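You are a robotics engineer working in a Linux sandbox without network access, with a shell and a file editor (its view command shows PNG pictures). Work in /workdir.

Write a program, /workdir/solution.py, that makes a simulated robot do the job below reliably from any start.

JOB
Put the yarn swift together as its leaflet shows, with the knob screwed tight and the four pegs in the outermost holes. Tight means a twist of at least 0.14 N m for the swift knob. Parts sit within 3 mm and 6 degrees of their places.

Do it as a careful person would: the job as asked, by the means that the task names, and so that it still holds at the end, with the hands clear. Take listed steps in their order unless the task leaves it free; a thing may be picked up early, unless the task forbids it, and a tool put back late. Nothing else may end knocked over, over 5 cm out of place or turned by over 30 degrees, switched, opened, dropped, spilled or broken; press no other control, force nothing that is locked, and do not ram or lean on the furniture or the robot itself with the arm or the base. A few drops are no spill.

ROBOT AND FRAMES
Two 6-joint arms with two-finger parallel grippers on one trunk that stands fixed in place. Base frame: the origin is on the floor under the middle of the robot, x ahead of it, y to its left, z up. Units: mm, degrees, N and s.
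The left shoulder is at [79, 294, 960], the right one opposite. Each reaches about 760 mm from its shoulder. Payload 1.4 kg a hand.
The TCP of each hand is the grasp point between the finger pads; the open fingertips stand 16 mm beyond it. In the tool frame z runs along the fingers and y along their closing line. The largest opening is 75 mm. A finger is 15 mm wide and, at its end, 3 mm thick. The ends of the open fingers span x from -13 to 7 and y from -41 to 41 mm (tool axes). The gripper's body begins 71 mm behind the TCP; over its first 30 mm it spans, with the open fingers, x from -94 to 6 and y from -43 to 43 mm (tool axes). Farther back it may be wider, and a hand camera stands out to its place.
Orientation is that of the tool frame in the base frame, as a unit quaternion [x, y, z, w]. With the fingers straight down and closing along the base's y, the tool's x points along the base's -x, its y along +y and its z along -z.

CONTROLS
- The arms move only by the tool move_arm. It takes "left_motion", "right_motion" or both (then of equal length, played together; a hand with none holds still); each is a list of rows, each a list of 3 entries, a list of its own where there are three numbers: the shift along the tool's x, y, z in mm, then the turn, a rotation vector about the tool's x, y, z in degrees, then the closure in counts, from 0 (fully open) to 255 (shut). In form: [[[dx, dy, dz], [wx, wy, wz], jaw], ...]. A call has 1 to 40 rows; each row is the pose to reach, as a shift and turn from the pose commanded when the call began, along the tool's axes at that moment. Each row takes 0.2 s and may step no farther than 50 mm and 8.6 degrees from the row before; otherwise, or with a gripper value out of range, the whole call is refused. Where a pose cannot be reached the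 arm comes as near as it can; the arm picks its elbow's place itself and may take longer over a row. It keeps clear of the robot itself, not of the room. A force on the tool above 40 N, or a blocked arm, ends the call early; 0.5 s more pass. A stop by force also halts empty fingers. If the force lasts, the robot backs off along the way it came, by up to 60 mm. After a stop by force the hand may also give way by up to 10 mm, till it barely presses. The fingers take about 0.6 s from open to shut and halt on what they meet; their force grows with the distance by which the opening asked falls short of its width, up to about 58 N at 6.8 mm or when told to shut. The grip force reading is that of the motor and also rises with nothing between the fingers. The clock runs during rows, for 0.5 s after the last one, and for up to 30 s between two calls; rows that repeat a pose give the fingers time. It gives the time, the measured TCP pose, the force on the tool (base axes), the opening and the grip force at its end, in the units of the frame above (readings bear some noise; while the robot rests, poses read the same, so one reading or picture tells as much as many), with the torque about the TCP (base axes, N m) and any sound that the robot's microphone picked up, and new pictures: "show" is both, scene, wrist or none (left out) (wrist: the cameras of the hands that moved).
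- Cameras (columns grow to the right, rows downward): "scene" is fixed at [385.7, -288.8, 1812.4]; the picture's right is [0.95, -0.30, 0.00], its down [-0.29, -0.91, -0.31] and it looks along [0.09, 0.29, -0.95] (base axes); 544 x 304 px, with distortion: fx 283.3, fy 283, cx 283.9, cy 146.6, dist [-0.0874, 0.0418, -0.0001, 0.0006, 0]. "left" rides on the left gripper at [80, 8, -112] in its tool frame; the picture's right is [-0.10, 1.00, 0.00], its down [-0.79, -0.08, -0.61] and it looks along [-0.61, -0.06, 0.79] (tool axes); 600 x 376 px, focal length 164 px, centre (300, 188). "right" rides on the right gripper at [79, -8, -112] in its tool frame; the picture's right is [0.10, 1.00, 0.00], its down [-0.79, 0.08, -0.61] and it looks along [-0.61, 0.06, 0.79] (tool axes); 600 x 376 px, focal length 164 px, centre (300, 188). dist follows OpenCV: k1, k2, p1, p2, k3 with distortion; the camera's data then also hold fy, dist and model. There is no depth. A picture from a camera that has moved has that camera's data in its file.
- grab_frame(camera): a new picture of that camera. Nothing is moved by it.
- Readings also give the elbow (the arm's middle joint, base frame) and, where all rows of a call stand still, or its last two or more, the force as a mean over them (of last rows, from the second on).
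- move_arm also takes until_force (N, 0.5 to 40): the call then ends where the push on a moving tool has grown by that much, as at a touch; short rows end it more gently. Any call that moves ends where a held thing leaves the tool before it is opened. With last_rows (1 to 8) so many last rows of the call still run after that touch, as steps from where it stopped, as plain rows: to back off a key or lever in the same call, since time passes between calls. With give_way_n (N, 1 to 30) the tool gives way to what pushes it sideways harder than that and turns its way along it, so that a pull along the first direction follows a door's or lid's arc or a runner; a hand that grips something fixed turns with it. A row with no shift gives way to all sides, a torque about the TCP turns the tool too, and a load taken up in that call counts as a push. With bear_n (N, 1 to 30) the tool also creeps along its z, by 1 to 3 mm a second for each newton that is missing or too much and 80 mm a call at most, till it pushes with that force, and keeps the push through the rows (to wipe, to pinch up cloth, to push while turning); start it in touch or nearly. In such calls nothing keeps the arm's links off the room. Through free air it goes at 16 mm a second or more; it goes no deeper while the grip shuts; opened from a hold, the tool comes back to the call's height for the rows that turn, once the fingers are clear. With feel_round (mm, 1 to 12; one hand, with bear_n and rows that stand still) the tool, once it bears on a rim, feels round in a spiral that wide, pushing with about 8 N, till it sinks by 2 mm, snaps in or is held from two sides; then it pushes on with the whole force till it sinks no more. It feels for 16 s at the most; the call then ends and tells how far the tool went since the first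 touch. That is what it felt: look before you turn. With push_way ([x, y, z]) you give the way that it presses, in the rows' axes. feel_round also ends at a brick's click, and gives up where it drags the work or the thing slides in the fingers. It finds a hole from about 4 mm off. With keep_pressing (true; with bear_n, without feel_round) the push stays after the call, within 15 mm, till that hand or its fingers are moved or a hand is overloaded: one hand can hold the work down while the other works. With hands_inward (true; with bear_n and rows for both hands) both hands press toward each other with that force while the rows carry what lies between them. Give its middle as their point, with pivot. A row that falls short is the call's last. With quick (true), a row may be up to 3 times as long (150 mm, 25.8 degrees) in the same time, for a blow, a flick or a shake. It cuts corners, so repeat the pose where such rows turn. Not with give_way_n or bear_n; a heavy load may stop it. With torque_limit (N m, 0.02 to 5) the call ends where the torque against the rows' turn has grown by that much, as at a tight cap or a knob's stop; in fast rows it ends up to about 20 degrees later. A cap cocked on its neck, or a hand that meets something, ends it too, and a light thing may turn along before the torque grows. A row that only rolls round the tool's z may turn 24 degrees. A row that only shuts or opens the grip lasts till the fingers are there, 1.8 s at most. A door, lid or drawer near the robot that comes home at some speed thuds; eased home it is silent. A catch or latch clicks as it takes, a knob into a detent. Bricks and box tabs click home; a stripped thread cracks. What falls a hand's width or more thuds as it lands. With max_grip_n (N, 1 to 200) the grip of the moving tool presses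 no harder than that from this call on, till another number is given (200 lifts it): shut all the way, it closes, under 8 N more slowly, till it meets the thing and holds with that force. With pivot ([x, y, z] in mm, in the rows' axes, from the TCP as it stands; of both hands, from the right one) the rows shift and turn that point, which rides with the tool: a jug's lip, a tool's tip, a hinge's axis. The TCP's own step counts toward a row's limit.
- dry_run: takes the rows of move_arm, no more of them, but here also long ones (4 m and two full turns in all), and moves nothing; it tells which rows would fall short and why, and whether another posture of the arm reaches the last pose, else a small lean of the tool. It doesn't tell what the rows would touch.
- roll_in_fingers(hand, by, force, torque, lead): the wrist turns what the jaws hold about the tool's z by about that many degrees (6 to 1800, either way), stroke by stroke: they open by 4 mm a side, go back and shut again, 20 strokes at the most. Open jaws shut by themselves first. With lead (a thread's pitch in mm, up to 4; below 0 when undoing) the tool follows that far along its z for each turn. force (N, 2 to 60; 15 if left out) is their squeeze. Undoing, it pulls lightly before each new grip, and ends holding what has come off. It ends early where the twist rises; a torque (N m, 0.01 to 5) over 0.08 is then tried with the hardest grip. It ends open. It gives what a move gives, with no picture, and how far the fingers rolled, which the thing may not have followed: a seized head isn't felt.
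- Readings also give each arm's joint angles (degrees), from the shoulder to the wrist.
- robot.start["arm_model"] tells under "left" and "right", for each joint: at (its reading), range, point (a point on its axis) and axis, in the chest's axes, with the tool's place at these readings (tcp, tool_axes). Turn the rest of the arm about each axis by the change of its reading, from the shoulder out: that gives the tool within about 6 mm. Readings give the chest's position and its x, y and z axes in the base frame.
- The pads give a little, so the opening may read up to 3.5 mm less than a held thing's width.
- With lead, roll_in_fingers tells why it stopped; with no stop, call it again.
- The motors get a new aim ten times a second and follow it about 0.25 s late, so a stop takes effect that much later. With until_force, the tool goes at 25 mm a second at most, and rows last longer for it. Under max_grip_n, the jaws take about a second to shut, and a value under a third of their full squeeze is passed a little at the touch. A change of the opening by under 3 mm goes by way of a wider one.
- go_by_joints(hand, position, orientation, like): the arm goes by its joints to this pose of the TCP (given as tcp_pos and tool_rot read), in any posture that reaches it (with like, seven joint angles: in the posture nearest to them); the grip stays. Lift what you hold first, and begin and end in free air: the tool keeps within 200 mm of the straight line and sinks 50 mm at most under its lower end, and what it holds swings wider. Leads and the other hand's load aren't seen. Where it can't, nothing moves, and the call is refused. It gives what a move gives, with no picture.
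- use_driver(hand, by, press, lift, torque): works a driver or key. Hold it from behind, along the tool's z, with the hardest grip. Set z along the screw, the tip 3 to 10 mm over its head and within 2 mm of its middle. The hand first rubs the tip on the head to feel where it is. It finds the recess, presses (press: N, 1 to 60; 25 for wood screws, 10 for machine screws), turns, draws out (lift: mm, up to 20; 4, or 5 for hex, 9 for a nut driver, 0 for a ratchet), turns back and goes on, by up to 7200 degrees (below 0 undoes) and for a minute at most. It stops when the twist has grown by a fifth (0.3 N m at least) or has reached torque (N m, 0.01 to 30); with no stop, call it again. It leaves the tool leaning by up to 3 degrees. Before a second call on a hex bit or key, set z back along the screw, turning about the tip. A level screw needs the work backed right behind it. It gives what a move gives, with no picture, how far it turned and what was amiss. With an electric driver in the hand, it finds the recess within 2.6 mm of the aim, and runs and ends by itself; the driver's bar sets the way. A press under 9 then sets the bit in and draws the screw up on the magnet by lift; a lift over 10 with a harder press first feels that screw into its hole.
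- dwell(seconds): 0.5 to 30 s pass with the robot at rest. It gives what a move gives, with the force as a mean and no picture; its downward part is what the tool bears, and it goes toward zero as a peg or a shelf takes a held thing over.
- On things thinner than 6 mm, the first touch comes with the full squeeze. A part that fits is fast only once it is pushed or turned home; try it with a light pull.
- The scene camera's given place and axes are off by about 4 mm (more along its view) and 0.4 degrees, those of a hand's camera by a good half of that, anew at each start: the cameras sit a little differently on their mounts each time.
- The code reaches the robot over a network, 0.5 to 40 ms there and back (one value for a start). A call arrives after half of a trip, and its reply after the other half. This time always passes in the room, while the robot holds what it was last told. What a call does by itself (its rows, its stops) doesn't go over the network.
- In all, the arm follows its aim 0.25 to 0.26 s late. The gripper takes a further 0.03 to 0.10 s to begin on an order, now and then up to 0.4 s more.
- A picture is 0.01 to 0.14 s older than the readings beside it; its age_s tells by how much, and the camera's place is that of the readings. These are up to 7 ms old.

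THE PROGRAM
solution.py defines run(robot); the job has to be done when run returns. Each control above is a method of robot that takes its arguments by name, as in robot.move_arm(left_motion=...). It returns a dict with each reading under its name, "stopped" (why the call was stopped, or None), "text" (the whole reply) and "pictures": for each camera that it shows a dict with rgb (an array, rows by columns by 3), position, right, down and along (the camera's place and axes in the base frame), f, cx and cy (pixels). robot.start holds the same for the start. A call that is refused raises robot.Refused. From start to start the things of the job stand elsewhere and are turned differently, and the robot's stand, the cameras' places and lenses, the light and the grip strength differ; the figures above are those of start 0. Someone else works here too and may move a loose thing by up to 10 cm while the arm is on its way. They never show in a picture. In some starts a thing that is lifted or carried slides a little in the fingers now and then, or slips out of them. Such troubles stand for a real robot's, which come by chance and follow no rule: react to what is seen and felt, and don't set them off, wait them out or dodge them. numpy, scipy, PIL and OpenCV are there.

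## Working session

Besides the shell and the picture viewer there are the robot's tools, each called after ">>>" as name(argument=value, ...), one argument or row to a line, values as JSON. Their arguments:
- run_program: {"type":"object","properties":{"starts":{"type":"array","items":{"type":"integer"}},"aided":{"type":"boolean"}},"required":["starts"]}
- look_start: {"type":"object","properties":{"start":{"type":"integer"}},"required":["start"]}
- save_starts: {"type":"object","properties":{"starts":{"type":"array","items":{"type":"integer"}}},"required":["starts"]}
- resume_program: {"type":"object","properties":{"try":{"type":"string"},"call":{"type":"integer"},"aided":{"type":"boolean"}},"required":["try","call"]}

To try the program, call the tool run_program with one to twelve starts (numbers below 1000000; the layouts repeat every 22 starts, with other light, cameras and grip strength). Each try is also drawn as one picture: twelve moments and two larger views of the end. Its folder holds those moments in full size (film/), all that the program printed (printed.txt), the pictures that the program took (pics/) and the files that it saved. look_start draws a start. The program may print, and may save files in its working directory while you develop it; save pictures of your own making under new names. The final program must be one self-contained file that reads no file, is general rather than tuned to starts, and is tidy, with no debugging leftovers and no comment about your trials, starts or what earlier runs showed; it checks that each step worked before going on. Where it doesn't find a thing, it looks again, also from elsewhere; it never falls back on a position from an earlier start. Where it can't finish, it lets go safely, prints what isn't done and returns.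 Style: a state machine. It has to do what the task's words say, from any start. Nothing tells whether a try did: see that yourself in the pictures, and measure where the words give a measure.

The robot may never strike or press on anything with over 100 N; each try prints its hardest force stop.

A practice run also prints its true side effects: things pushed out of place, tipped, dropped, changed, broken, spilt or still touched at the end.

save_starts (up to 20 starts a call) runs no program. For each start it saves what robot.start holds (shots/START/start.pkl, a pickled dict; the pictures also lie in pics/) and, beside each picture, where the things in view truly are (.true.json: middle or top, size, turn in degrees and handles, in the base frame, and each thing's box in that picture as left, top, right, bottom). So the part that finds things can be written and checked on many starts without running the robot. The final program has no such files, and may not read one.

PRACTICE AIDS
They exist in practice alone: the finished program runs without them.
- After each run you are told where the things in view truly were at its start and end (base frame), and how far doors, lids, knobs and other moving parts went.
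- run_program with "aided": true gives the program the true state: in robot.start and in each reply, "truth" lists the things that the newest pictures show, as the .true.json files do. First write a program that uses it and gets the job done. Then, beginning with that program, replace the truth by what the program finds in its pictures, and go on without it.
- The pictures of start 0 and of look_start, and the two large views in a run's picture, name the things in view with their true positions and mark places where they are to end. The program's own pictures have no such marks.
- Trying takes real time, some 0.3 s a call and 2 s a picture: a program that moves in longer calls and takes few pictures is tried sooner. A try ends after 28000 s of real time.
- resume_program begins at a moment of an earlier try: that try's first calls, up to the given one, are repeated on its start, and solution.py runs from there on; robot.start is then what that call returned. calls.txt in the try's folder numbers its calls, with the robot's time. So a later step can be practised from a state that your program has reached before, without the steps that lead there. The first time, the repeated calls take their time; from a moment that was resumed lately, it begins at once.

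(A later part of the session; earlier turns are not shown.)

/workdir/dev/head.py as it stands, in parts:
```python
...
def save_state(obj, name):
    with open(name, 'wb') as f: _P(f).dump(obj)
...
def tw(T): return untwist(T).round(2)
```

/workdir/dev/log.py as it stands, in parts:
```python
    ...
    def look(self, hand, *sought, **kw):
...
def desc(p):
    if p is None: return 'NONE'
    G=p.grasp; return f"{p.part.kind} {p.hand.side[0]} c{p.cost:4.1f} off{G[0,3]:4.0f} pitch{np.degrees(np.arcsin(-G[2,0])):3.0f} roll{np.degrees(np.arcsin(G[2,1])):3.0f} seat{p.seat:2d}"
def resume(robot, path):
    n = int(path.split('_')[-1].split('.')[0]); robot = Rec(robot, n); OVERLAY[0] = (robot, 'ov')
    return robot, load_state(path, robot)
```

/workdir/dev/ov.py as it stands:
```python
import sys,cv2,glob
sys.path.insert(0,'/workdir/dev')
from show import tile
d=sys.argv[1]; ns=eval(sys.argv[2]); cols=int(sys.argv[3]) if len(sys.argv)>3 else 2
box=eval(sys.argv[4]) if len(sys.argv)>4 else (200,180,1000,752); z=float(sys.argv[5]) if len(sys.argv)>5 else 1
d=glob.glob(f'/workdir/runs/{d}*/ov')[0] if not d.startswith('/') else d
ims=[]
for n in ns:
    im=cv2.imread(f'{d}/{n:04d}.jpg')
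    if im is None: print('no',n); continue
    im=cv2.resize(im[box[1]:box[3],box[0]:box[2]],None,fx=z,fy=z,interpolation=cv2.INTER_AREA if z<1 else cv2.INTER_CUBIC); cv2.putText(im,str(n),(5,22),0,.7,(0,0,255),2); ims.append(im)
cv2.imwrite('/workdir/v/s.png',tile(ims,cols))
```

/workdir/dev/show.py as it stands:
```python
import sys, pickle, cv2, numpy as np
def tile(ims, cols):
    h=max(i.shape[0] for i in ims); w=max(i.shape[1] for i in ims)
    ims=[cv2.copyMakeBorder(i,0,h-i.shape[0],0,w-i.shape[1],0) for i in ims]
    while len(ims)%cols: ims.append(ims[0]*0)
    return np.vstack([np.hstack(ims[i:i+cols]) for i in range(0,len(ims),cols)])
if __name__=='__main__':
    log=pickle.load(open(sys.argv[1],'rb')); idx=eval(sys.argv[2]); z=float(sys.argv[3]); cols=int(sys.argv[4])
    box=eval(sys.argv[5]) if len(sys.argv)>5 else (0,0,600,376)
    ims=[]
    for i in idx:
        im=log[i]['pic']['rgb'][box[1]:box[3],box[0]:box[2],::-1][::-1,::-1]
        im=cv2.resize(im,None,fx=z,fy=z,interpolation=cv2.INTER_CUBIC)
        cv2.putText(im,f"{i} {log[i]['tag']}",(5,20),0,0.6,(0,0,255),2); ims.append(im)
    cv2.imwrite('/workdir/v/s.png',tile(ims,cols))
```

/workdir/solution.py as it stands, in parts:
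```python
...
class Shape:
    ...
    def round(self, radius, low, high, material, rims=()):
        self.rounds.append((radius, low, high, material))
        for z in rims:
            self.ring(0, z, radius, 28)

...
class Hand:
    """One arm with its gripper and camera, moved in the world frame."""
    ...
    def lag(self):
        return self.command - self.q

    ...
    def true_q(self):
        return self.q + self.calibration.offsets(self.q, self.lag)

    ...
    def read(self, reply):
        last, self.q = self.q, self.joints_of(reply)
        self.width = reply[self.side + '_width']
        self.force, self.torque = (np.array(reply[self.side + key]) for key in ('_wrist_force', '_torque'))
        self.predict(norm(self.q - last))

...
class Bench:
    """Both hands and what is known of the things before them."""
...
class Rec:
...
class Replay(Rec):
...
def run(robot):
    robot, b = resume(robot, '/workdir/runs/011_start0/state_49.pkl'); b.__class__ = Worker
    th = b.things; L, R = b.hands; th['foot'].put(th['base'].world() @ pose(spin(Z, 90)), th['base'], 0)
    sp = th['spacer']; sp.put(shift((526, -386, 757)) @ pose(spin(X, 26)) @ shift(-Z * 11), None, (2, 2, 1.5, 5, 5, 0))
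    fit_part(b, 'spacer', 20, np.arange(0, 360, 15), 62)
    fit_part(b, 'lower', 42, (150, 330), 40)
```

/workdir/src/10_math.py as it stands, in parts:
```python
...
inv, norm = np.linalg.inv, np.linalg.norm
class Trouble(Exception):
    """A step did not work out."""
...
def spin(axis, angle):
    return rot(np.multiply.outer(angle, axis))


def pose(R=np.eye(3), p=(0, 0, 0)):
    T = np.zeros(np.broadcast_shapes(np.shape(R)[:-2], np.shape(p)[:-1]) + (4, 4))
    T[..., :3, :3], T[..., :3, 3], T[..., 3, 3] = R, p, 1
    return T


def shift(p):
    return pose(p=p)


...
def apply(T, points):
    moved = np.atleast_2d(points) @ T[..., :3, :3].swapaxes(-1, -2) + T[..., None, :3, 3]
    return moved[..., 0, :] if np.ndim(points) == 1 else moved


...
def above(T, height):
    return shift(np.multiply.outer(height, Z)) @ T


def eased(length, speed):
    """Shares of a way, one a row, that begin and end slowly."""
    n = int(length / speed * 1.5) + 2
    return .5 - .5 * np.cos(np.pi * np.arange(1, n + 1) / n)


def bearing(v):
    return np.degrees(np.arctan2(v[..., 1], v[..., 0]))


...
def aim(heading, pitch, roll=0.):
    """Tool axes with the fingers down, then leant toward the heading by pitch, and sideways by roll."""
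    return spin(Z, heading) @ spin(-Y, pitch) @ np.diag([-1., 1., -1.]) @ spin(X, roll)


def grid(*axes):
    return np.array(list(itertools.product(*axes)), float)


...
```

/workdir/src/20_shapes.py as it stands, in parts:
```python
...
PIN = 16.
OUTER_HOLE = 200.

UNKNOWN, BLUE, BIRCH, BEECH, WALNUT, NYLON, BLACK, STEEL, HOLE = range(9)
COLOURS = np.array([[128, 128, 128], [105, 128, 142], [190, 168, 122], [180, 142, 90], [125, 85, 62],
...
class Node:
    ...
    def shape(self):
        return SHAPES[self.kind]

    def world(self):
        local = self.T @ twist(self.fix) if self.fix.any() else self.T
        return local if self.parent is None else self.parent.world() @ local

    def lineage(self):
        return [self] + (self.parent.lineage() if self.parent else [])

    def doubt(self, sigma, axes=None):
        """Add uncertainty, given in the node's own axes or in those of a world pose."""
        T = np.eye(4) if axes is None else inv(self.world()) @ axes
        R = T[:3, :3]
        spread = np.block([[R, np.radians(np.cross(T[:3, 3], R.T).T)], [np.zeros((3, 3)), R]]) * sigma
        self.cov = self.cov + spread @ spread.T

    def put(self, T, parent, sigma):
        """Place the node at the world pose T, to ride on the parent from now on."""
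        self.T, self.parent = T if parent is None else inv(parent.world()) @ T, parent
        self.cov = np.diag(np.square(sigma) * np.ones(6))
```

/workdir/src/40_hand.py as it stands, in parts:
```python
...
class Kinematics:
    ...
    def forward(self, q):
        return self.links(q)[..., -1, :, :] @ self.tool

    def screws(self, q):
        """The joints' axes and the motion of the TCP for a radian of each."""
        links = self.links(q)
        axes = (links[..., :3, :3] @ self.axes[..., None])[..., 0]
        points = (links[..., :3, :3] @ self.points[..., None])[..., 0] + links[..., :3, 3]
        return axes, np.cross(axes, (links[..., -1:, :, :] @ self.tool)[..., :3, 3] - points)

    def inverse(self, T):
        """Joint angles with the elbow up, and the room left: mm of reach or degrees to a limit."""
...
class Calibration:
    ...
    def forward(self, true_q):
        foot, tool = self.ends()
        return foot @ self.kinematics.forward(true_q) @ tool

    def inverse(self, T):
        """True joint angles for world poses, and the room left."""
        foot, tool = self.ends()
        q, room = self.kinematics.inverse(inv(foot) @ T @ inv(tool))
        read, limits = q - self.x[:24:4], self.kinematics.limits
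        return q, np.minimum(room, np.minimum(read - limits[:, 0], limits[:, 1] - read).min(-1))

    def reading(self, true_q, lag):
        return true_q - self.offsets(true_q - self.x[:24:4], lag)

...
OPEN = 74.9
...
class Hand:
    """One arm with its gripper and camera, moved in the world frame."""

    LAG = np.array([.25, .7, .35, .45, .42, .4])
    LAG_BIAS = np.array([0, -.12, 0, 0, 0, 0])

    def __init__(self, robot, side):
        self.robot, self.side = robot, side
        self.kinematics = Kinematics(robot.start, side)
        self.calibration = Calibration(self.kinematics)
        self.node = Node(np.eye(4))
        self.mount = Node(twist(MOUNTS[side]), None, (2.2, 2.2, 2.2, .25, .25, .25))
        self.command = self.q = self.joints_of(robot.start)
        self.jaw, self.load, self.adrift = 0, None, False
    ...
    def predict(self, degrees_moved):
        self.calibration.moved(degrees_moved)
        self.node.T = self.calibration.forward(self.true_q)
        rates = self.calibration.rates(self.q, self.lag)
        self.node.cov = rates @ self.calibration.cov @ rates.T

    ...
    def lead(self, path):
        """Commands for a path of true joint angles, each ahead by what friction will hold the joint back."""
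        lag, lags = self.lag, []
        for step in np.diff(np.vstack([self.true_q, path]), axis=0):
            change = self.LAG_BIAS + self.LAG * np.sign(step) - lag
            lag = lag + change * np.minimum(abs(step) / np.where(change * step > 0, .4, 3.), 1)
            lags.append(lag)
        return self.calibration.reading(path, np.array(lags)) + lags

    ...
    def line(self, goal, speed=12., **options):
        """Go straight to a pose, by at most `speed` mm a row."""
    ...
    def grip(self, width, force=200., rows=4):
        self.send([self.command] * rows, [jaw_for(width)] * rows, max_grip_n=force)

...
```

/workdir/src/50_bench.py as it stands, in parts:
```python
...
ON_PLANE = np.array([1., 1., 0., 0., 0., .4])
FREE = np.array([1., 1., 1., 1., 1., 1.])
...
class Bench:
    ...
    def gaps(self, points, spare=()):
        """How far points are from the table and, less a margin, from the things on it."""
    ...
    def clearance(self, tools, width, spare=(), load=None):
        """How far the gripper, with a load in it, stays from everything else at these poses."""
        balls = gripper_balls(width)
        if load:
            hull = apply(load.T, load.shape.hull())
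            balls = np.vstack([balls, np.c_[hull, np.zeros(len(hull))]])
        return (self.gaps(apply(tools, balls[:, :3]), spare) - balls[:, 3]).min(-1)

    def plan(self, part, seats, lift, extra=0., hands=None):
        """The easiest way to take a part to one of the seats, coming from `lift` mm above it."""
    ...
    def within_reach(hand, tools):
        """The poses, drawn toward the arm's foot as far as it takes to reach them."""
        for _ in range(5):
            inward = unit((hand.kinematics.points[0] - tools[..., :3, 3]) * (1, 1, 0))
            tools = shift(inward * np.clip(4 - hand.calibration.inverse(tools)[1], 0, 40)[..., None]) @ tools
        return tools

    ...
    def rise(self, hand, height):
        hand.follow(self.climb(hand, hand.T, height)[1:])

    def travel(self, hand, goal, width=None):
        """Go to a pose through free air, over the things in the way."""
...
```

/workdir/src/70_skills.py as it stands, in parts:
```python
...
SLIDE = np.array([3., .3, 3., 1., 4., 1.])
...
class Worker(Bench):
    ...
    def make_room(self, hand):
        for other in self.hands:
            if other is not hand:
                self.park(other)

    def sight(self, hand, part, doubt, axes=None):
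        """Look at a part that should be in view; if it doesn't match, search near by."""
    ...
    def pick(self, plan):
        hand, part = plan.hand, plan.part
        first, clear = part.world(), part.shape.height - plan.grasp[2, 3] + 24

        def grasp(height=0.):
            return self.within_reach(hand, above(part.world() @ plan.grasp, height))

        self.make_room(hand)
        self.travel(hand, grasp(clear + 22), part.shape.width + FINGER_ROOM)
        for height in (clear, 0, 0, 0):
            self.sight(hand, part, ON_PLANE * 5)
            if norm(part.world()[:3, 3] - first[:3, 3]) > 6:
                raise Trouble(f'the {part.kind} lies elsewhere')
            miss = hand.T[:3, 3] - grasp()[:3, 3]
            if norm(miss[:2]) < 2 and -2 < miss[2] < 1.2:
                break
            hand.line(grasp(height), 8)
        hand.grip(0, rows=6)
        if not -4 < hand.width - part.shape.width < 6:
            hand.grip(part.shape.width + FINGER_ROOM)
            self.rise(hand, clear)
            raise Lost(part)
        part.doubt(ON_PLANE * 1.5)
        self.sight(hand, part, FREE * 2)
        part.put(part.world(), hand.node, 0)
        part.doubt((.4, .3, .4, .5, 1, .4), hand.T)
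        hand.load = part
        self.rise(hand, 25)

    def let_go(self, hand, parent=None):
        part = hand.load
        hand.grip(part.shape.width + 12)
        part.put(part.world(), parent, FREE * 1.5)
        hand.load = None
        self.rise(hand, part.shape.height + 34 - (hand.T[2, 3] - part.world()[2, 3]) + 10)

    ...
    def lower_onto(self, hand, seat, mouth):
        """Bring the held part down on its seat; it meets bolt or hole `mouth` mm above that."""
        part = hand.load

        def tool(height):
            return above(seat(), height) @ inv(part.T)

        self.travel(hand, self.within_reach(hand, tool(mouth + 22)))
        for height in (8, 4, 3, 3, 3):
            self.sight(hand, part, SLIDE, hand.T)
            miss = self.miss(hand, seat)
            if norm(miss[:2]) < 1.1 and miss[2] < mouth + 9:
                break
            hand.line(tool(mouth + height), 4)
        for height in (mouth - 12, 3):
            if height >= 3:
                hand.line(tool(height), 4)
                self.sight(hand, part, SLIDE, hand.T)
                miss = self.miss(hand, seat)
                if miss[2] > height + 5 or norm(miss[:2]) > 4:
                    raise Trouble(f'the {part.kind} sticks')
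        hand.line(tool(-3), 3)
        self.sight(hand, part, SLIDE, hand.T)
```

>>> resume_program(
  try="011_start0",
  call=49,
  aided=true,
)

```text
start 0: the program ran to its end; ended at 150 s after 63 calls; force stops 0; side effects: none; picture: runs/012_start0/film.png
truly, at the start (base frame, mm): cross foot middle [373.0, -214.0, 759.0], turned 83.0 degrees; nylon spacer middle [526.0, -386.0, 757.0], turned -2.0 degrees; wooden washer middle [543.0, -237.0, 755.0], turned 76.0 degrees; swift arm middle [587.0, 53.0, 758.0], turned -90.0 degrees; swift arm middle [648.0, -7.0, 758.0], turned -90.0 degrees; skein peg middle [472.0, 353.0, 816.0], turned -90.0 degrees; skein peg middle [472.0, 303.0, 816.0], turned -90.0 degrees; skein peg middle [472.0, 253.0, 816.0], turned -90.0 degrees; skein peg middle [472.0, 203.0, 816.0], turned -90.0 degrees; swift knob middle [565.0, -291.0, 759.0], turned -40.0 degrees; swift base middle [472.0, 23.0, 790.0], turned -45.0 degrees; blue parts board middle [522.0, 23.0, 754.0], turned -90.0 degrees
truly, at the end (base frame, mm): cross foot middle [472.0, 23.0, 759.0], turned 45.0 degrees; nylon spacer middle [472.0, 23.0, 780.0], turned 88.0 degrees; wooden washer middle [543.0, -237.0, 755.0], turned 76.0 degrees; swift arm middle [471.0, 23.0, 800.0], turned -75.0 degrees; swift arm middle [648.0, -7.0, 758.0], turned -90.0 degrees; skein peg middle [472.0, 353.0, 816.0], turned -90.0 degrees; skein peg middle [472.0, 303.0, 816.0], turned -90.0 degrees; skein peg middle [472.0, 253.0, 816.0], turned -90.0 degrees; skein peg middle [472.0, 203.0, 816.0], turned -90.0 degrees; swift knob middle [565.0, -291.0, 759.0], turned -40.0 degrees; swift base middle [471.0, 23.0, 790.0], turned -45.0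 degrees; blue parts board middle [522.0, 23.0, 754.0], turned -90.0 degrees; yarn swift leaflet middle [857.0, 79.0, 873.0], turned -78.0 degrees
 2.8 off  15 pitch 40 roll  3 seat 1
  82 l pick       0.88 tcp[587.   36.7 813.1] F[-3.   1.   0.1] w46.0 lower 0.97/83 [587.2  52.8 758. ] y-90.0 t0.0 TRUE d[ 0.2 -0.2  0. ] y-90 t0
  84 l pick       0.89 tcp[586.9  35.9 793.9] F[-4.3  1.1  0.6] w46.0 lower 0.92/78 [587.2  52.8 758. ] y-90.0 t0.0 TRUE d[ 0.2 -0.2  0. ] y-90 t0
  86 l pick       0.88 tcp[585.   36.7 767.5] F[-5.3  2.5  1.6] w46.0 lower 0.96/61 [587.2  52.7 758. ] y-90.0 t0.0 TRUE d[ 0.2 -0.3  0. ] y-90 t0
  88 l pick       0.88 tcp[587.   37.4 766.6] F[-2.4  0.4 -0.5] w46.0 lower 0.98/60 [587.1  52.7 758. ] y-90.0 t0.0 TRUE d[ 0.1 -0.3  0. ] y-90 t0
  91 l pick       0.84 tcp[586.9  39.3 766.6] F[ 4.7 -1.6  0.3] w29.6 lower 0.95/47 [587.1  52.3 758. ] y-90.0 t0.0 TRUE d[ 0.1 -0.7  0. ] y-90 t1
  94 l lower_onto 0.96 tcp[471.7  14.1 865. ] F[ 0.  -0.3 -0.9] w29.6 lower 0.98/49 [468.4  26.8 856.8] y-75.0 t1.4 TRUE d[ 0.4 -0.2  0.8] y-75 t1 miss[-5.3 -2.4 56.8 -0.6  1.2  0.3]
  96 l lower_onto 0.96 tcp[469.8  13.9 850. ] F[-0.1  1.6 -0.8] w29.6 lower 0.97/47 [466.5  26.6 841.8] y-75.2 t1.9 TRUE d[0.5 0.6 0.8] y-75 t2 miss[-5.7 -4.5 41.8 -1.3  1.4  0.1]
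  98 l lower_onto 0.94 tcp[473.   11.5 849.1] F[ 1.3 -0.2 -1.8] w29.6 lower 0.97/48 [469.8  24.1 840.8] y-75.2 t0.5 TRUE d[-0.2  0.1  0.8] y-75 t1 miss[-2.2 -1.7 40.8 -0.3  0.4  0. ]
 100 l lower_onto 0.93 tcp[473.1  11.2 849.3] F[-3.6  2.1 -1.2] w29.6 lower 0.96/48 [469.9  23.8 840.9] y-75.2 t0.5 TRUE d[-0.1  0.8  0.9] y-75 t1 miss[-1.9 -1.7 40.9 -0.3  0.4  0. ]
 102 l lower_onto 0.95 tcp[473.8   9.8 850. ] F[-2.8  2.1 -2.5] w29.6 lower 0.97/48 [470.7  22.5 841.6] y-75.2 t0.2 TRUE d[-0.3  0.5  0.6] y-75 t1 miss[-0.4 -1.1 41.6 -0.   0.1  0. ]
 105 l lower_onto 0.91 tcp[473.4  10.2 833.9] F[0.2 0.2 0.6] w29.6 lower 0.96/48 [470.3  22.9 825.6] y-75.2 t0.6 TRUE d[ 0.3 -0.1  0.6] y-75 t1 miss[-0.9 -1.5 25.6 -0.4  0.4  0.1]
 107 l lower_onto 0.86 tcp[473.6  10.4 809.3] F[0.7 0.  0.4] w29.6 lower 0.97/47 [470.5  23.  800.9] y-75.2 t0.3 TRUE d[ 0.5  0.  -0.1] y-75 t1 miss[-1.  -1.2  0.9 -0.3  0.2  0.2]
 109 l lower_onto 0.87 tcp[473.6  10.1 808.8] F[-1.8  1.   1.6] w29.6 lower 0.97/46 [470.5  22.7 800.5] y-75.2 t0.3 TRUE d[ 0.5 -0.3  0.5] y-75 t1 miss[-0.8 -1.2  0.5 -0.2  0.2  0.1]
 112 l fit_part   0.93 tcp[471.8  10.5 849.1] F[ 2.5 -1.7 -2.3] w41.8 lower 0.95/73 [470.6  23.6 800.5] y-75.1 t0.2 TRUE d[-0.4  0.6  0.5] y-75 t0
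seated [-1.36 -0.81  0.49 -0.2   0.03  0.2 ]
SAVED 112 {'move_arm': 169.86828231811523, 'grab_frame': 30.15823197364807} None
```

```bash
cd /workdir; cut -c1-230 runs/012_start0/printed.txt | head -22;  python3 dev/ov.py 012 "[52,58,65,79,91,96]" 2 "(250,180,950,680)"
```

```text
spacer r c 0.8 off  -2 pitch 24 roll  0 seat 9
  52 r pick       0.90 tcp[ 521.5 -387.1  813.4] F[-3.5  1.  -0.1] w51.7 spacer 0.93/36 [ 526.5 -385.5  757.3] y-0.2 t25.5 TRUE d[0.5 0.5 0.3] y-2 t26
  54 r pick       0.92 tcp[ 524.6 -388.2  794.2] F[-1.1 -0.7  1.6] w51.7 spacer 0.91/39 [ 526.4 -385.5  757.4] y-0.1 t25.2 TRUE d[0.4 0.5 0.4] y-2 t26
  56 r pick       0.92 tcp[ 525.  -387.1  767.3] F[0.8 0.5 1.1] w51.7 spacer 0.93/42 [ 526.4 -385.5  757.5] y-0.1 t25.1 TRUE d[0.4 0.5 0.5] y-2 t26
  58 r pick       0.92 tcp[ 524.9 -387.   766.6] F[-2.8  0.8  3.4] w34.6 spacer 0.93/25 [ 526.5 -385.6  757.5] y-0.1 t25.1 TRUE d[0.5 0.4 0.5] y-2 t26
  61 r lower_onto 0.93 tcp[468.4  23.8 876. ] F[-1.  -1.6 -0.5] w34.6 spacer 0.83/24 [471.1  25.4 867.2] y89.3 t0.5 TRUE d[0.1 0.4 0.2] y88 t0 miss[ 2.7  0.9 87.2 -0.3 -0.4 -0.3]
  63 r lower_onto 0.88 tcp[468.4  22.1 859. ] F[-0.2  0.6  1.2] w34.6 spacer 0.78/24 [471.   23.6 850.2] y90.1 t0.3 TRUE d[ 0.  -0.4  0.2] y88 t1 miss[ 1.   0.8 70.2 -0.2  0.1  0.4]
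  65 r lower_onto 0.87 tcp[469.8  19.7 852.4] F[0.9 0.4 1.5] w34.6 spacer 0.65/24 [472.3  21.2 843.5] y89.9 t0.3 TRUE d[0.3 0.2 0.5] y88 t1 miss[-1.4 -0.4 63.5  0.1  0.3  0.2]
  65 r lower_onto 0.88 tcp[469.8  19.7 852.4] F[0.9 0.4 1.5] w34.6 spacer 0.67/24 [472.1  21.  843.8] y89.9 t0.3 TRUE d[0.1 0.  0.8] y88 t1 miss[-1.5 -0.1 63.8  0.1  0.3  0.1]
  67 r lower_onto 0.89 tcp[469.9  20.3 851.2] F[ 2.6  1.5 -0.9] w34.6 spacer 0.72/24 [472.2  21.5 842.6] y89.7 t0.3 TRUE d[-0.8 -0.5  0.6] y88 t1 miss[-1.1 -0.3 62.6 -0.   0.3  0. ]
  69 r lower_onto 0.89 tcp[469.2  20.2 852.6] F[-2.6 -1.7 -1.2] w34.6 spacer 0.68/24 [471.4  21.4 844. ] y89.5 t0.5 TRUE d[-0.6 -0.6  1. ] y88 t1 miss[-1.2  0.6 64.   0.4  0.3 -0.2]
  69 r lower_onto 0.88 tcp[469.2  20.2 852.6] F[-2.6 -1.7 -1.2] w34.6 spacer 0.68/24 [471.3  21.4 844.1] y89.5 t0.5 TRUE d[-0.7 -0.6  1.1] y88 t1 miss[-1.3  0.6 64.1  0.4  0.3 -0.2]
  72 r lower_onto 0.90 tcp[469.6  21.1 840.1] F[-2.8 -1.5  1.3] w34.6 spacer 0.83/21 [471.8  22.3 831.6] y89.6 t0.1 TRUE d[-0.2 -0.7  0.6] y88 t1 miss[-0.2  0.2 51.6  0.  -0.1 -0.1]
  74 r lower_onto 0.85 tcp[468.7  21.3 792.2] F[ 0.5 -0.1  0.8] w34.6 spacer 0.73/18 [470.9  22.5 783.7] y89.7 t0.2 TRUE d[-1.1 -0.5  0.7] y88 t1 miss[ 0.   1.2  3.7  0.2 -0.   0. ]
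  76 r lower_onto 0.87 tcp[468.8  21.2 789.3] F[ 0.6 -0.1  4.2] w34.6 spacer 0.73/18 [471.   22.5 780.8] y89.7 t0.1 TRUE d[-1.  -0.5  0.8] y88 t0 miss[ 0.1  1.1  0.8 -0.  -0.1  0.1]
  79 r fit_part   0.90 tcp[466.6  18.8 830. ] F[-0.6 -0.3 -1.9] w47.9 spacer 0.98/34 [471.7  23.1 779.9] y89.8 t0.4 TRUE d[-0.3  0.1 -0.1] y88 t0
seated [ 0.52  0.41 -0.09 -0.01  0.37  0.09]
SAVED 79 {'move_arm': 74.54464101791382, 'grab_frame': 16.506707191467285} None
lower l c 2.8 off  15 pitch 40 roll  3 seat 1
  82 l pick       0.88 tcp[587.   36.7 813.1] F[-3.   1.   0.1] w46.0 lower 0.97/83 [587.2  52.8 758. ] y-90.0 t0.0 TRUE d[ 0.2 -0.2  0. ] y-90 t0
  84 l pick       0.89 tcp[586.9  35.9 793.9] F[-4.3  1.1  0.6] w46.0 lower 0.92/78 [587.2  52.8 758. ] y-90.0 t0.0 TRUE d[ 0.2 -0.2  0. ] y-90 t0
  86 l pick       0.88 tcp[585.   36.7 767.5] F[-5.3  2.5  1.6] w46.0 lower 0.96/61 [587.2  52.7 758. ] y-90.0 t0.0 TRUE d[ 0.2 -0.3  0. ] y-90 t0
```

View /workdir/v/s.png

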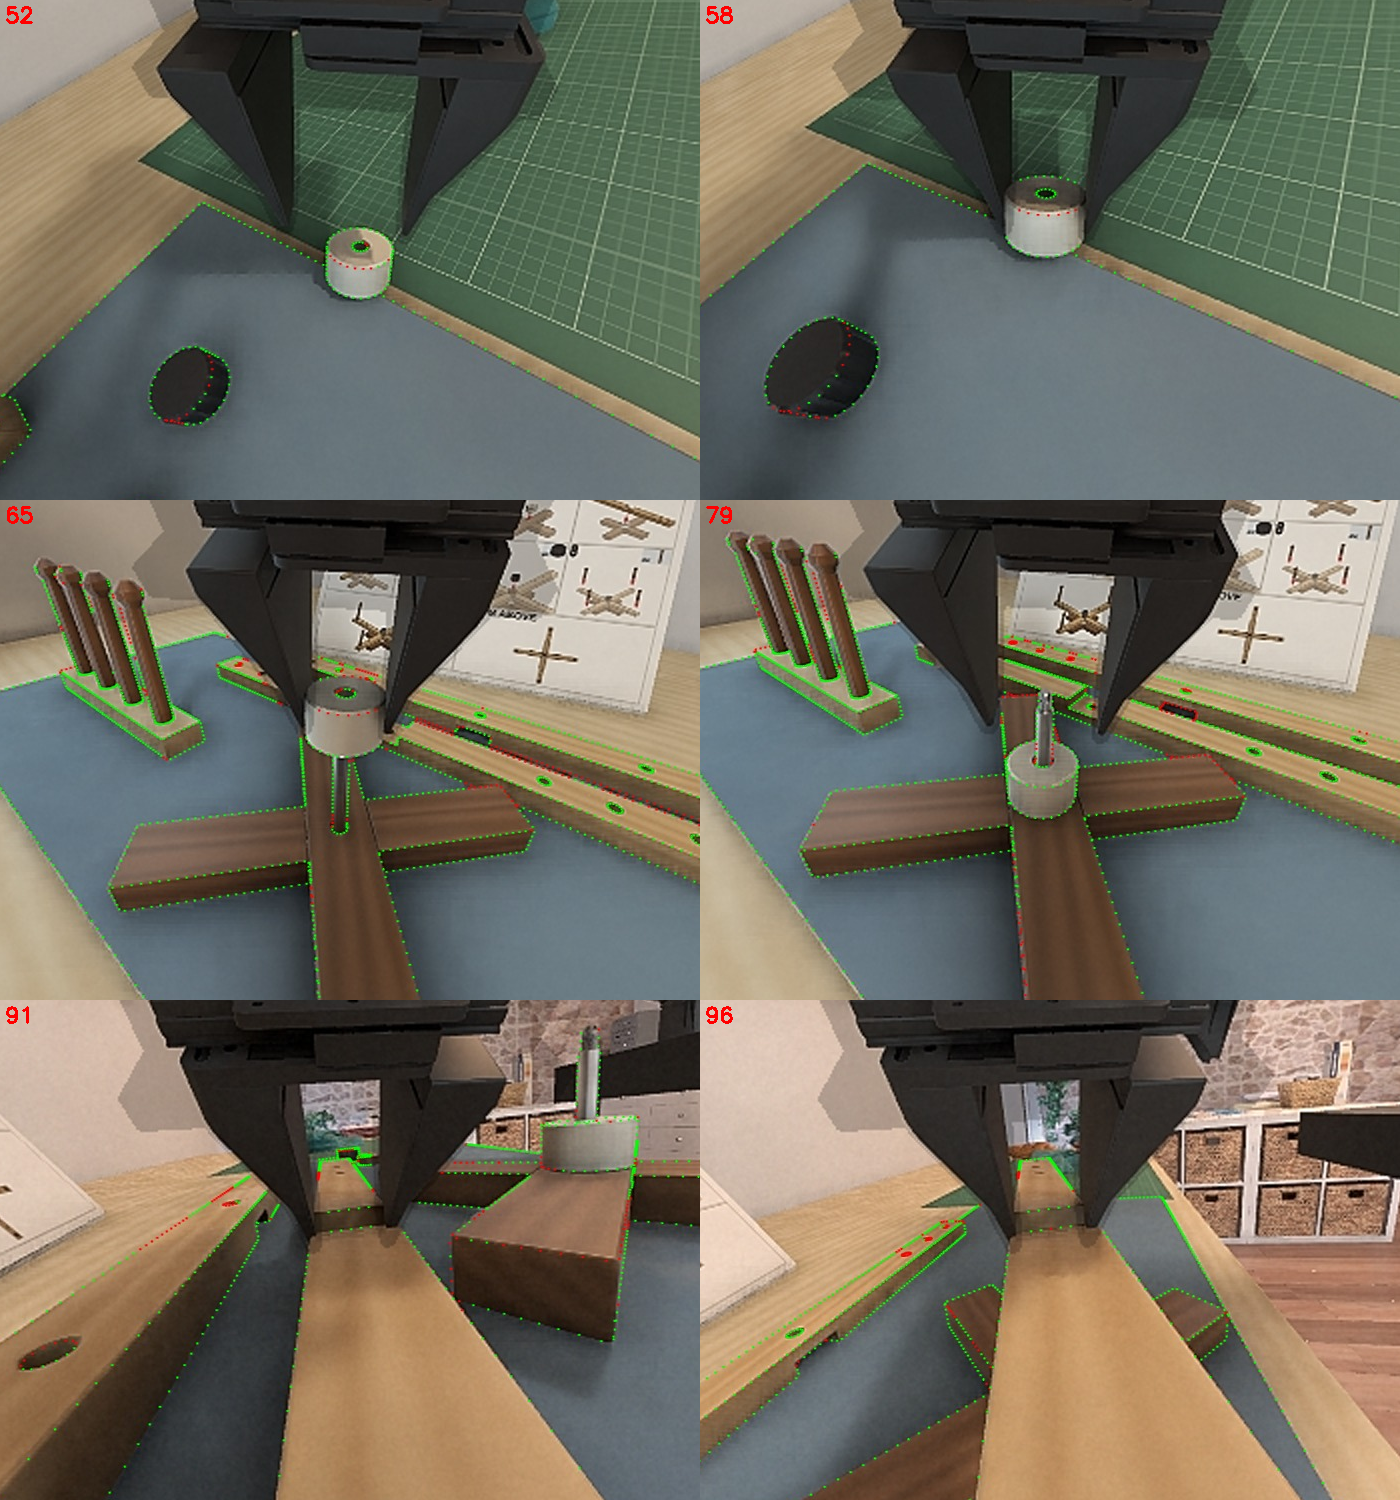

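```bash
cd /workdir && cat > dev/rp.py <<'EOF'
"usage: rp.py RUN [extra.py]  : replays solution.py on the recorded replies"
import sys, glob, os
d=glob.glob(f'/workdir/runs/{sys.argv[1]}*')[0]
os.makedirs('/tmp/rp/x_start'+d.split('start')[-1],exist_ok=True); os.chdir('/tmp/rp/x_start'+d.split('start')[-1])
exec(compile(open('/workdir/solution.py').read(),'/workdir/solution.py','exec'))
_R=Replay(d+'/replies.pkl'); _R.spent={}
def _init(self,robot,n=0): pass
Rec.__new__=lambda cls,*a: _R if cls is Rec else object.__new__(cls)
Replay.__init__=_init
for f in sys.argv[2:]: exec(open('/workdir/'+f).read())
run(_R)
EOF
cat > dev/p_follow.py <<'EOF'
_f=Hand.follow
def follow(self,path,*a,**k):
    q0,l0,t0=self.q.copy(),self.lag.copy(),self.true_q.copy(); _f(self,path,*a,**k)
    print('   F',self.side[0],'L' if self.load else ' ',len(path),'last',(path[-1]-(path[-4] if len(path)>3 else t0)).round(1),'tot',(path[-1]-t0).round(1),'lag',self.lag.round(2),'err',(self.true_q-path[-1]).round(2))
Hand.follow=follow
Bench.look=(lambda old: lambda *a,**k: (sys.__setattr__('stdout',io.StringIO()),old(*a,**k),sys.__setattr__('stdout',sys.__stdout__))[1])(Bench.look)
EOF
python3 dev/rp.py 012 dev/p_follow.py 2>&1 | cut -c1-220
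```

```text
spacer r c 0.8 off  -2 pitch 24 roll  0 seat 9
   F l   4 last [-6.8 -1.7  1.5  3.5  0.  -7. ] tot [-7.9 -2.   1.7  4.1  0.  -8.2] lag [-0.52 -0.32  0.43  0.2   0.14 -0.73] err [ 0.3  -0.51 -0.08  0.25  0.24  0.33]
   F r   18 last [-3.5  0.3 -0.7  1.  -0.3  3.7] tot [-52.1   5.1 -10.4  14.4  -4.4  55.6] lag [-0.26  0.66 -0.65  0.46 -0.51  0.41] err [ 0.02 -0.08  0.3  -0.01  0.09 -0.01]
   F r   5 last [ 0.1  1.4  0.7 -2.3 -0.   0.2] tot [ 0.1  2.   1.1 -3.5 -0.   0.2] lag [-0.05  0.87  0.24 -0.49 -0.45  0.44] err [-0.13 -0.25  0.1   0.04 -0.06 -0.03]
   F r   7 last [ 0.1  1.1  0.4 -1.5  0.1  0. ] tot [ 0.3  2.7  1.4 -4.   0.3  0.1] lag [ 0.25  0.82  0.28 -0.4   0.22  0.28] err [-0.2  -0.13  0.08 -0.06 -0.21  0.16]
   F r L 3 last [-0.  -2.4 -1.5  3.8  0.  -0. ] tot [-0.  -2.4 -1.5  3.8  0.  -0. ] lag [ 0.2  -1.44 -0.06  0.03  0.17  0.29] err [ 0.06  0.62 -0.31  0.42  0.06 -0.01]
   F r L 26 last [ 3.2  0.  -0.1 -0.8  0.6 -2.4] tot [ 53.1  -4.4 -12.    2.3  10.  -40.1] lag [ 0.08  0.48 -0.57 -0.15  0.47 -0.63] err [ 0.26 -0.44  0.22 -0.3  -0.05  0.23]
   F r L 8 last [-0.1  0.3  0.7 -0.8 -0.  -0.2] tot [-0.3  0.7  2.4 -2.7 -0.1 -0.6] lag [-0.18  0.87 -0.18 -0.02  0.15 -0.26] err [ 0.16 -0.3   0.57 -0.43  0.17 -0.33]
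   F r L 3 last [-0.2  0.3  0.3 -0.5 -0.1  0.3] tot [-0.2  0.3  0.3 -0.5 -0.1  0.3] lag [-0.12  0.56  0.2  -0.41  0.02  0.47] err [-0.14  0.28 -0.06  0.03 -0.05 -0.35]
   F r L 2 last [ 0.1 -0.2  0.1 -0.2 -0.1  0.3] tot [ 0.1 -0.2  0.1 -0.2 -0.1  0.3] lag [-0.08 -0.03 -0.1   0.   -0.19  0.59] err [ 0.06  0.11  0.35 -0.43  0.17 -0.12]
   F r L 2 last [ 0.  -0.1 -0.3  0.3 -0.2  0.1] tot [ 0.  -0.1 -0.3  0.3 -0.2  0.1] lag [-0.03 -0.57  0.2  -0.32 -0.42  0.43] err [-0.06  0.32 -0.48  0.59  0.15  0.15]
   F r L 2 last [ 0.1 -0.3  0.5 -0.7 -0.1 -0.1] tot [ 0.1 -0.3  0.5 -0.7 -0.1 -0.1] lag [ 0.08 -0.86  0.22 -0.27 -0.29  0.11] err [-0.15  0.12  0.12 -0.18 -0.15  0.12]
   F r L 7 last [ 0.1  0.2  0.8 -1.   0.1 -0. ] tot [ 0.2  0.5  2.2 -2.7  0.1 -0.1] lag [ 0.23  0.5   0.21 -0.52  0.08 -0.13] err [-0.13 -0.26  0.14  0.07 -0.22  0.12]
   F r L 20 last [ 0.   0.2  0.2 -0.4  0.  -0. ] tot [ 0.1  3.4  4.8 -8.2  0.1 -0.1] lag [ 0.15  0.87  0.01 -0.5   0.22 -0.14] err [ 0.11 -0.29  0.36  0.04 -0.07 -0.03]
   F r L 5 last [-0.   0.5  0.2 -0.7  0.1 -0. ] tot [-0.   0.7  0.3 -1.1  0.1 -0.1] lag [ 0.08  1.49 -0.28 -0.56  0.31 -0.27] err [ 0.05 -0.68  0.5   0.08 -0.04  0.09]
   F r   4 last [-0.  -2.8 -4.   6.8 -0.  -0. ] tot [-0.  -3.4 -4.5  7.9 -0.  -0. ] lag [ 0.02 -0.77 -0.97  0.66  0.18 -0.21] err [ 0.06 -0.05  0.62 -0.21 -0.01  0.02]
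seated [ 0.52  0.41 -0.09 -0.01  0.37  0.09]
SAVED 79 {} None
lower l c 2.8 off  15 pitch 40 roll  3 seat 1
   F r   30 last [-3.1 -2.7  3.9 -0.6 -0.4 -1.6] tot [-63.1 -52.3  45.9  19.1  -7.7 -32.7] lag [-0.28 -0.58  0.27 -0.   -0.36 -0.48] err [ 0.04 -0.25  0.08 -0.44 -0.06  0.08]
   F l   23 last [ 2.   3.2 -3.2 -0.3 -1.3 -1.5] tot [ 48.5  76.4 -78.3  -6.5 -31.4 -36.4] lag [ 0.12  0.73 -0.15 -0.09 -0.57 -0.66] err [ 0.19 -0.15 -0.19 -0.37  0.15  0.26]
   F l   6 last [-0.1  0.6  1.2 -1.7 -0.2 -0.2] tot [-0.2  1.1  2.8 -3.5 -0.3 -0.5] lag [-0.09  0.89  0.51 -0.59 -0.67 -0.32] err [ 0.1  -0.21 -0.16  0.14  0.11 -0.31]
   F l   6 last [-0.1  1.   0.8 -1.7 -0.1  0.1] tot [-0.2  1.8  2.  -3.5 -0.1  0.3] lag [-0.35  0.54  0.55 -0.78 -0.59  0.04] err [ 0.26  0.2  -0.12  0.29 -0.07 -0.  ]
   F l   2 last [-0.2 -0.5  0.8 -0.7 -0.   0.1] tot [-0.2 -0.5  0.8 -0.7 -0.   0.1] lag [-0.3  -0.57 -0.13  0.17 -0.23  0.12] err [-0.05 -0.06  0.67 -0.88 -0.36 -0.01]
   F l   2 last [ 0.  -0.2 -0.4  0.7  0.4  0. ] tot [ 0.  -0.2 -0.4  0.7  0.4  0. ] lag [-0.12 -0.77 -0.63  0.98  0.57  0.2 ] err [-0.2   0.1   0.35 -0.53 -0.32 -0.07]
   F l L 3 last [-0.  -1.7 -2.3  4.  -0.  -0. ] tot [-0.  -1.7 -2.3  4.  -0.  -0. ] lag [-0.12 -1.55 -2.37  0.92  0.21  0.13] err [-0.05  0.73  1.8  -0.37  0.06 -0.12]
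   F l L 28 last [ 0.1  2.2  4.3 -6.5  0.   0. ] tot [ 10.  -38.5  50.9 -28.   10.9  26.1] lag [ 0.22  0.37 -0.05 -1.17 -0.15  0.4 ] err [0.05 0.21 0.44 0.72 0.63 0.  ]
   F l L 5 last [ 0.1  0.6  0.7 -2.3 -0.3  0.1] tot [ 0.1  1.   1.1 -3.5 -0.4  0.1] lag [ 0.27  0.07  0.41 -2.11 -0.44  0.38] err [-0.06  0.53 -0.06  1.47  0.1   0.01]
   F l L 4 last [ 0.1 -0.1  0.3 -1.8 -0.1 -0. ] tot [ 0.1 -0.1  0.3 -2.2 -0.1 -0. ] lag [ 0.3  -0.14 -0.08 -1.13 -0.48  0.29] err [-0.04  0.06  0.52 -0.06  0.04  0.08]
   F l L 3 last [ 0.   0.  -0.4 -0.2 -0.   0. ] tot [ 0.   0.  -0.4 -0.2 -0.   0. ] lag [ 0.31 -0.16 -0.54 -1.32 -0.52  0.28] err [-0.01  0.02  0.28  0.22  0.04  0.01]
   F l L 3 last [ 0.  -0.  -0.3 -0.2 -0.  -0. ] tot [ 0.  -0.  -0.3 -0.2 -0.  -0. ] lag [ 0.21 -0.23 -0.77 -1.08 -0.68  0.19] err [ 0.13  0.04  0.24 -0.18  0.16  0.08]
   F l L 2 last [-0.1  0.  -0.3  0.2 -0.1 -0.1] tot [-0.1  0.  -0.3  0.2 -0.1 -0.1] lag [ 0.03 -0.24 -0.97 -0.37 -0.62  0.13] err [ 0.14  0.01  0.24 -0.11 -0.05 -0.01]
   F l L 7 last [-0.   0.6  0.4 -1.   0.   0. ] tot [-0.1  1.4  1.1 -2.7  0.1  0. ] lag [-0.09  0.31  0.44 -0.86 -0.47  0.05] err [ 0.09  0.27 -0.12  0.41 -0.01  0.1 ]
   F l L 10 last [-0.   0.5  0.3 -1.  -0.  -0. ] tot [-0.   2.4  1.8 -4.8 -0.1 -0.2] lag [-0.11  0.44  0.17 -0.45 -0.49 -0.22] err [ 0.02  0.14  0.23 -0.07  0.02  0.13]
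   F l L 4 last [-0.   0.5  0.1 -0.8 -0.  -0.1] tot [-0.   0.6  0.1 -1.  -0.1 -0.2] lag [-0.16  1.04  0.38 -1.38 -0.54 -0.39] err [ 0.07 -0.48 -0.15  0.93  0.06  0.1 ]
   F l   4 last [-0.1 -3.9 -3.1  7.  -0.  -0.1] tot [-0.1 -4.7 -3.5  8.2 -0.  -0.1] lag [-0.08 -0.73 -1.06  1.08 -0.23 -0.29] err [-0.17 -0.09  0.71 -0.63 -0.33 -0.16]
seated [-1.36 -0.82  0.48 -0.2   0.03  0.19]
SAVED 112 {} None
```

```bash
cd /workdir && python3 - <<'EOF'
s=open('src/40_hand.py').read()
s=s.replace("""    LAG_BIAS = np.array([0, -.12, 0, 0, 0, 0])
""","""    STIFFNESS = np.array([1400, 1400, 1400, 350, 250, 250])
""")
s=s.replace("""        lag, lags = self.lag, []
        for step in np.diff(np.vstack([self.true_q, path]), axis=0):
            change = self.LAG_BIAS + self.LAG * np.sign(step) - lag
""","""        weight = WEIGHTS.get(self.load.kind, 0) if self.load else 0
        bearing_load = weight * self.kinematics.screws(path)[1][..., 2] / self.STIFFNESS
        lag, lags = self.lag, []
        for step, steady in zip(np.diff(np.vstack([self.true_q, path]), axis=0), bearing_load):
            change = steady + self.LAG * np.sign(step) - lag
""")
open('src/40_hand.py','w').write(s)
s=open('src/20_shapes.py').read()
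s=s.replace("OUTER_HOLE = 200.\n","OUTER_HOLE = 200.\nWEIGHTS = dict(foot=.9, spacer=.25, lower=1.4, upper=1.4)\n")
open('src/20_shapes.py','w').write(s)
EOF
cat >> src/70_skills.py <<'EOF'
    def pull(self, part):
        """Hook the shut fingers behind a bar that lies too far off, and draw it nearer."""
        T, best = part.world(), None
        inward = T[:3, 1] * -np.sign(T[0, 1])
        hull = apply(T, part.shape.hull() * (1, 1, .5) + Z * 9)
        way = next((d for d in range(10, 85, 5) if self.gaps(hull + inward * (d + 5), [part]).min() < 5), 85)
        if way < 20:
            raise Trouble(f'there is no room to draw the {part.kind} nearer')
        offset, heading, pitch, roll = grid(range(-60, 61, 20), range(-30, 31, 15), range(30, 56, 5), (-90, 0, 90)).T
        R = aim(bearing(-inward) + heading, pitch) @ spin(Z, roll)
        behind = part.shape.width / 2 + 7 + 10 * np.tan(np.radians(pitch + 8))
        starts = pose(R, T[:3, 3] + np.outer(offset, T[:3, 0]) - np.outer(behind, inward) + Z * 8 - R @ (2, 0, 16))
        for hand in self.hands:
            room = np.minimum(hand.calibration.inverse(starts)[1], hand.calibration.inverse(above(starts, 22))[1])
            cost = np.where(room > 4, 14 / np.maximum(room, 4) + (offset / 25) ** 2 + pitch / 12, np.inf)
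            for i in np.argsort(cost):
                if cost[i] >= (best[0] if best else np.inf):
                    break
                path = shift(np.outer(np.linspace(0, way + 8, 6), inward)) @ starts[i]
                if self.clearance(path, 0, [part]).min() > 2 and self.clearance(starts[i], 0) > 0:
                    best = cost[i], hand, starts[i]
        if best is None:
            raise Trouble(f'the {part.kind} is out of reach')
        _, hand, start = best
        self.make_room(hand)
        self.travel(hand, self.within_reach(hand, above(start, 40)), 0)
        for height in (20, 0):
            self.sight(hand, part, ON_PLANE * 5)
            if norm(part.world()[:3, 3] - T[:3, 3]) > 6:
                raise Trouble(f'the {part.kind} lies elsewhere')
            hand.line(above(start, height), 8)
        self.look(hand)
        hand.line(shift(inward * (way + 5)) @ start, 8)
        part.put(shift(inward * way) @ T, None, (4, 8, 0, 0, 0, 3))
        hand.line(shift(inward * (way - 4) + Z * 22) @ start)
        self.look(hand, part)

    def turn_arms(self, angle):
        """Straddle a spoke with the fingers and lead it round the bolt."""
        lower, best = self.things['lower'], None
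        turning = [thing for thing in self.things.values() if lower in thing.lineage()]
        spokes = [0, 180] + [90, 270] * (self.things['upper'] in turning)
        spoke, radius, heading, pitch = grid(spokes, (80, 110, 140), (0, 180), range(-10, 41, 10)).T
        R = aim(heading, pitch)
        holds = pose(spin(Z, spoke)) @ pose(R, np.outer(radius, X) + Z * 6 - R @ (2, 0, 16))
        for share in (1, 2, 3, 4):
            arc = lower.world() @ pose(spin(Z, np.linspace(0, angle / share, 7)))[:, None] @ holds
            for hand in self.hands:
                room = np.minimum(hand.calibration.inverse(arc)[1].min(0),
                                  hand.calibration.inverse(above(arc[[0, -1]], 25))[1].min(0))
                cost = np.where(room > 6, 40 / np.maximum(room, 6) + abs(pitch - 15) / 30 - radius / 100, np.inf)
                for i in np.argsort(cost):
                    if cost[i] >= (best[0] if best else np.inf):
                        break
                    if self.clearance(arc[0, i], 46) > 1 and self.clearance(arc[:, i], 46, turning).min() > 4:
                        best = cost[i], hand, holds[i]
            if best:
                break
        else:
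            raise Trouble('no hand can turn the arms')
        _, hand, hold = best
        self.make_room(hand)
        self.travel(hand, self.within_reach(hand, above(lower.world() @ hold, 40)), 46)
        for height in (18, 0):
            self.sight(hand, lower, Z_TURN * 4)
            hand.line(above(lower.world() @ hold, height), 8)
        hand.grip(33)
        arc = lower.world() @ pose(spin(Z, angle / share * eased(abs(angle / share), 5)))
        hand.follow(hand.calibration.inverse(arc @ hold)[0])
        lower.T = lower.T @ pose(spin(Z, angle / share))
        lower.doubt(Z_TURN * 2)
        self.things['base'].doubt(ON_PLANE * 2)
        hand.grip(42)
        self.rise(hand, 35)
        self.sight(hand, lower, Z_TURN * 8)


EOF
python3 - <<'EOF'
s=open('/workdir/src/70_skills.py').read()
s=s.replace("        self.sight(hand, part, SLIDE, hand.T)\n\n\n    def pull","        self.sight(hand, part, SLIDE, hand.T)\n\n    def pull").replace("SLIDE = ","Z_TURN = np.array([0., 0., 0., 0., 0., 1.])\nSLIDE = ")
open('/workdir/src/70_skills.py','w').write(s)
EOF
cat > dev/x3.py <<'EOF'
def fit_part(b, name, parent, z, ys, mouth, keep=False):
    th = b.things; base = th[parent]; part = th[name]
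    seats = pose(spin(Z, np.array(ys, float)), Z * z)
    for k in range(3):
        p = b.plan(part, base.world() @ seats, mouth + 8); print(desc(p))
        try:
            b.pick(p); break
        except Trouble as e: print('trouble', e)
    b.lower_onto(p.hand, lambda: base.world() @ seats[p.seat], mouth)
    if not keep:
        b.let_go(p.hand, base); b.sight(p.hand, part, FREE * 3); print('seated', tw(inv(seats[p.seat]) @ part.T))
        part.T = seats[p.seat]; part.cov = np.diag([.1, .1, .1, 0, 0, 0])
    save(b)
    return p.hand
def save(b):
    save_state(b, f'state_{b.robot.n}.pkl'); print('SAVED', b.robot.n, b.robot.spent)
EOF
cat > dev/x4.py <<'EOF'
def run(robot):
    robot, b = resume(robot, '/workdir/runs/012_start0/state_112.pkl')
    th = b.things; L, R = b.hands
    b.pull(th['upper']); save(b)
    fit_part(b, 'upper', 'lower', 0, (90, 270), 40)
    fit_part(b, 'washer', 'base', 60, np.arange(0, 360, 15), 22)
    b.turn_arms(30); save(b)
    fit_part(b, 'knob', 'base', 81, np.arange(0, 360, 15), 2, True)
EOF
dev/mk dev/head.py dev/log.py dev/x3.py dev/x4.py
cat > dev/fake.py <<'EOF'
"kinematic dry test: perfect robot, no pictures"
class FakeFit:
    def __init__(s, things): s.things = things
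    def match(s, *a): return 1.
    def shown(s, *a): return 50.
def _look(self, hand, *sought, again=False): self.robot.n += not again; return FakeFit(list(self.things.values()))
Bench.look = _look
def _send(self, commands, jaws, **o):
    bad = self.kinematics.inverse(self.kinematics.forward(np.array(commands)))[1].min()
    if bad < 0: print('   command out of reach', round(bad, 1), sys._getframe(2).f_code.co_name, sys._getframe(3).f_code.co_name)
    last = self.q; self.command = commands[-1]; self.q = getattr(self, '_goal', self.q); self.jaw = jaws[-1]
    self.width = float(np.interp(self.jaw, (0, 100, 150, 200, 255), (OPEN, 46, 31.2, 16, 0)))
    if self.jaw == 255:
        f = sys._getframe(2)
        while f and 'part' not in f.f_locals: f = f.f_back
        if self.load or f and f.f_code.co_name in ('pick', 'tighten'): self.width = (self.load or f.f_locals['part']).shape.width
    self.robot.n += 1; self.robot.t = getattr(self.robot, 't', 0) + .2 * len(commands) + .5; self.predict(0)
_lead = Hand.lead
def lead(self, path):
    c = _lead(self, path); self._goal = self.calibration.reading(path[-1], c[-1] - self.calibration.reading(path[-1], 0 * path[-1])); return c
Hand.send, Hand.lead = _send, lead
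EOF
python3 dev/rp.py 012 dev/fake.py <(echo) 2>&1 | tail -3; cat > dev/p0.py <<'EOF'
_R.n=112
EOF
python3 dev/rp.py 012 dev/fake.py dev/p0.py 2>&1 | cut -c1-200
```

```text
    for f in sys.argv[2:]: exec(open('/workdir/'+f).read())
                                ~~~~^^^^^^^^^^^^^^^
FileNotFoundError: [Errno 2] No such file or directory: '/workdir//dev/fd/63'
Traceback (most recent call last):
  File "/workdir/dev/rp.py", line 11, in <module>
    run(_R)
    ~~~^^^^
  File "/workdir/solution.py", line 1266, in run
    b.pull(th['upper']); save(b)
    ~~~~~~^^^^^^^^^^^^^
  File "/workdir/solution.py", line 1069, in pull
    self.travel(hand, self.within_reach(hand, above(start, 40)), 0)
    ~~~~~~~~~~~^^^^^^^^^^^^^^^^^^^^^^^^^^^^^^^^^^^^^^^^^^^^^^^^^^^^
  File "/workdir/solution.py", line 936, in travel
    hand.follow(best[1], None if width is None else jaw_for(width))
    ~~~~~~~~~~~^^^^^^^^^^^^^^^^^^^^^^^^^^^^^^^^^^^^^^^^^^^^^^^^^^^^
  File "/workdir/solution.py", line 766, in follow
    self.send(commands + commands[-1:], [self.jaw if jaw is None else jaw] * (len(commands) + 1), **options)
    ~~~~~~~~~^^^^^^^^^^^^^^^^^^^^^^^^^^^^^^^^^^^^^^^^^^^^^^^^^^^^^^^^^^^^^^^^^^^^^^^^^^^^^^^^^^^^^^^^^^^^^^^
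  File "<string>", line 17, in _send
TypeError: unsupported operand type(s) for +: 'function' and 'float'
```

```bash
cd /workdir && sed -i "s/self.robot.t = getattr(self.robot, 't', 0) + .2/CLOCK[0] += .2/" dev/fake.py && sed -i '1a CLOCK=[0]' dev/fake.py && python3 dev/rp.py 012 dev/fake.py dev/p0.py 2>&1 | cut -c1-200; wc -l src/*
```

```text
SAVED 121 {}
upper l c 3.0 off -39 pitch 40 roll  3 seat 0
seated [ 0.37  0.35 -3.    0.    0.    0.06]
SAVED 143 {}
washer r c 0.6 off  -1 pitch 24 roll  0 seat11
seated [-0.39 -0.03 -3.01  0.   -0.   -0.04]
SAVED 166 {}
SAVED 176 {}
knob r c 0.7 off  -2 pitch 24 roll  0 seat 3
SAVED 193 {}
  117 src/10_math.py
  176 src/20_shapes.py
  206 src/30_vision.py
  293 src/40_hand.py
  146 src/50_bench.py
  182 src/70_skills.py
 1120 total
```

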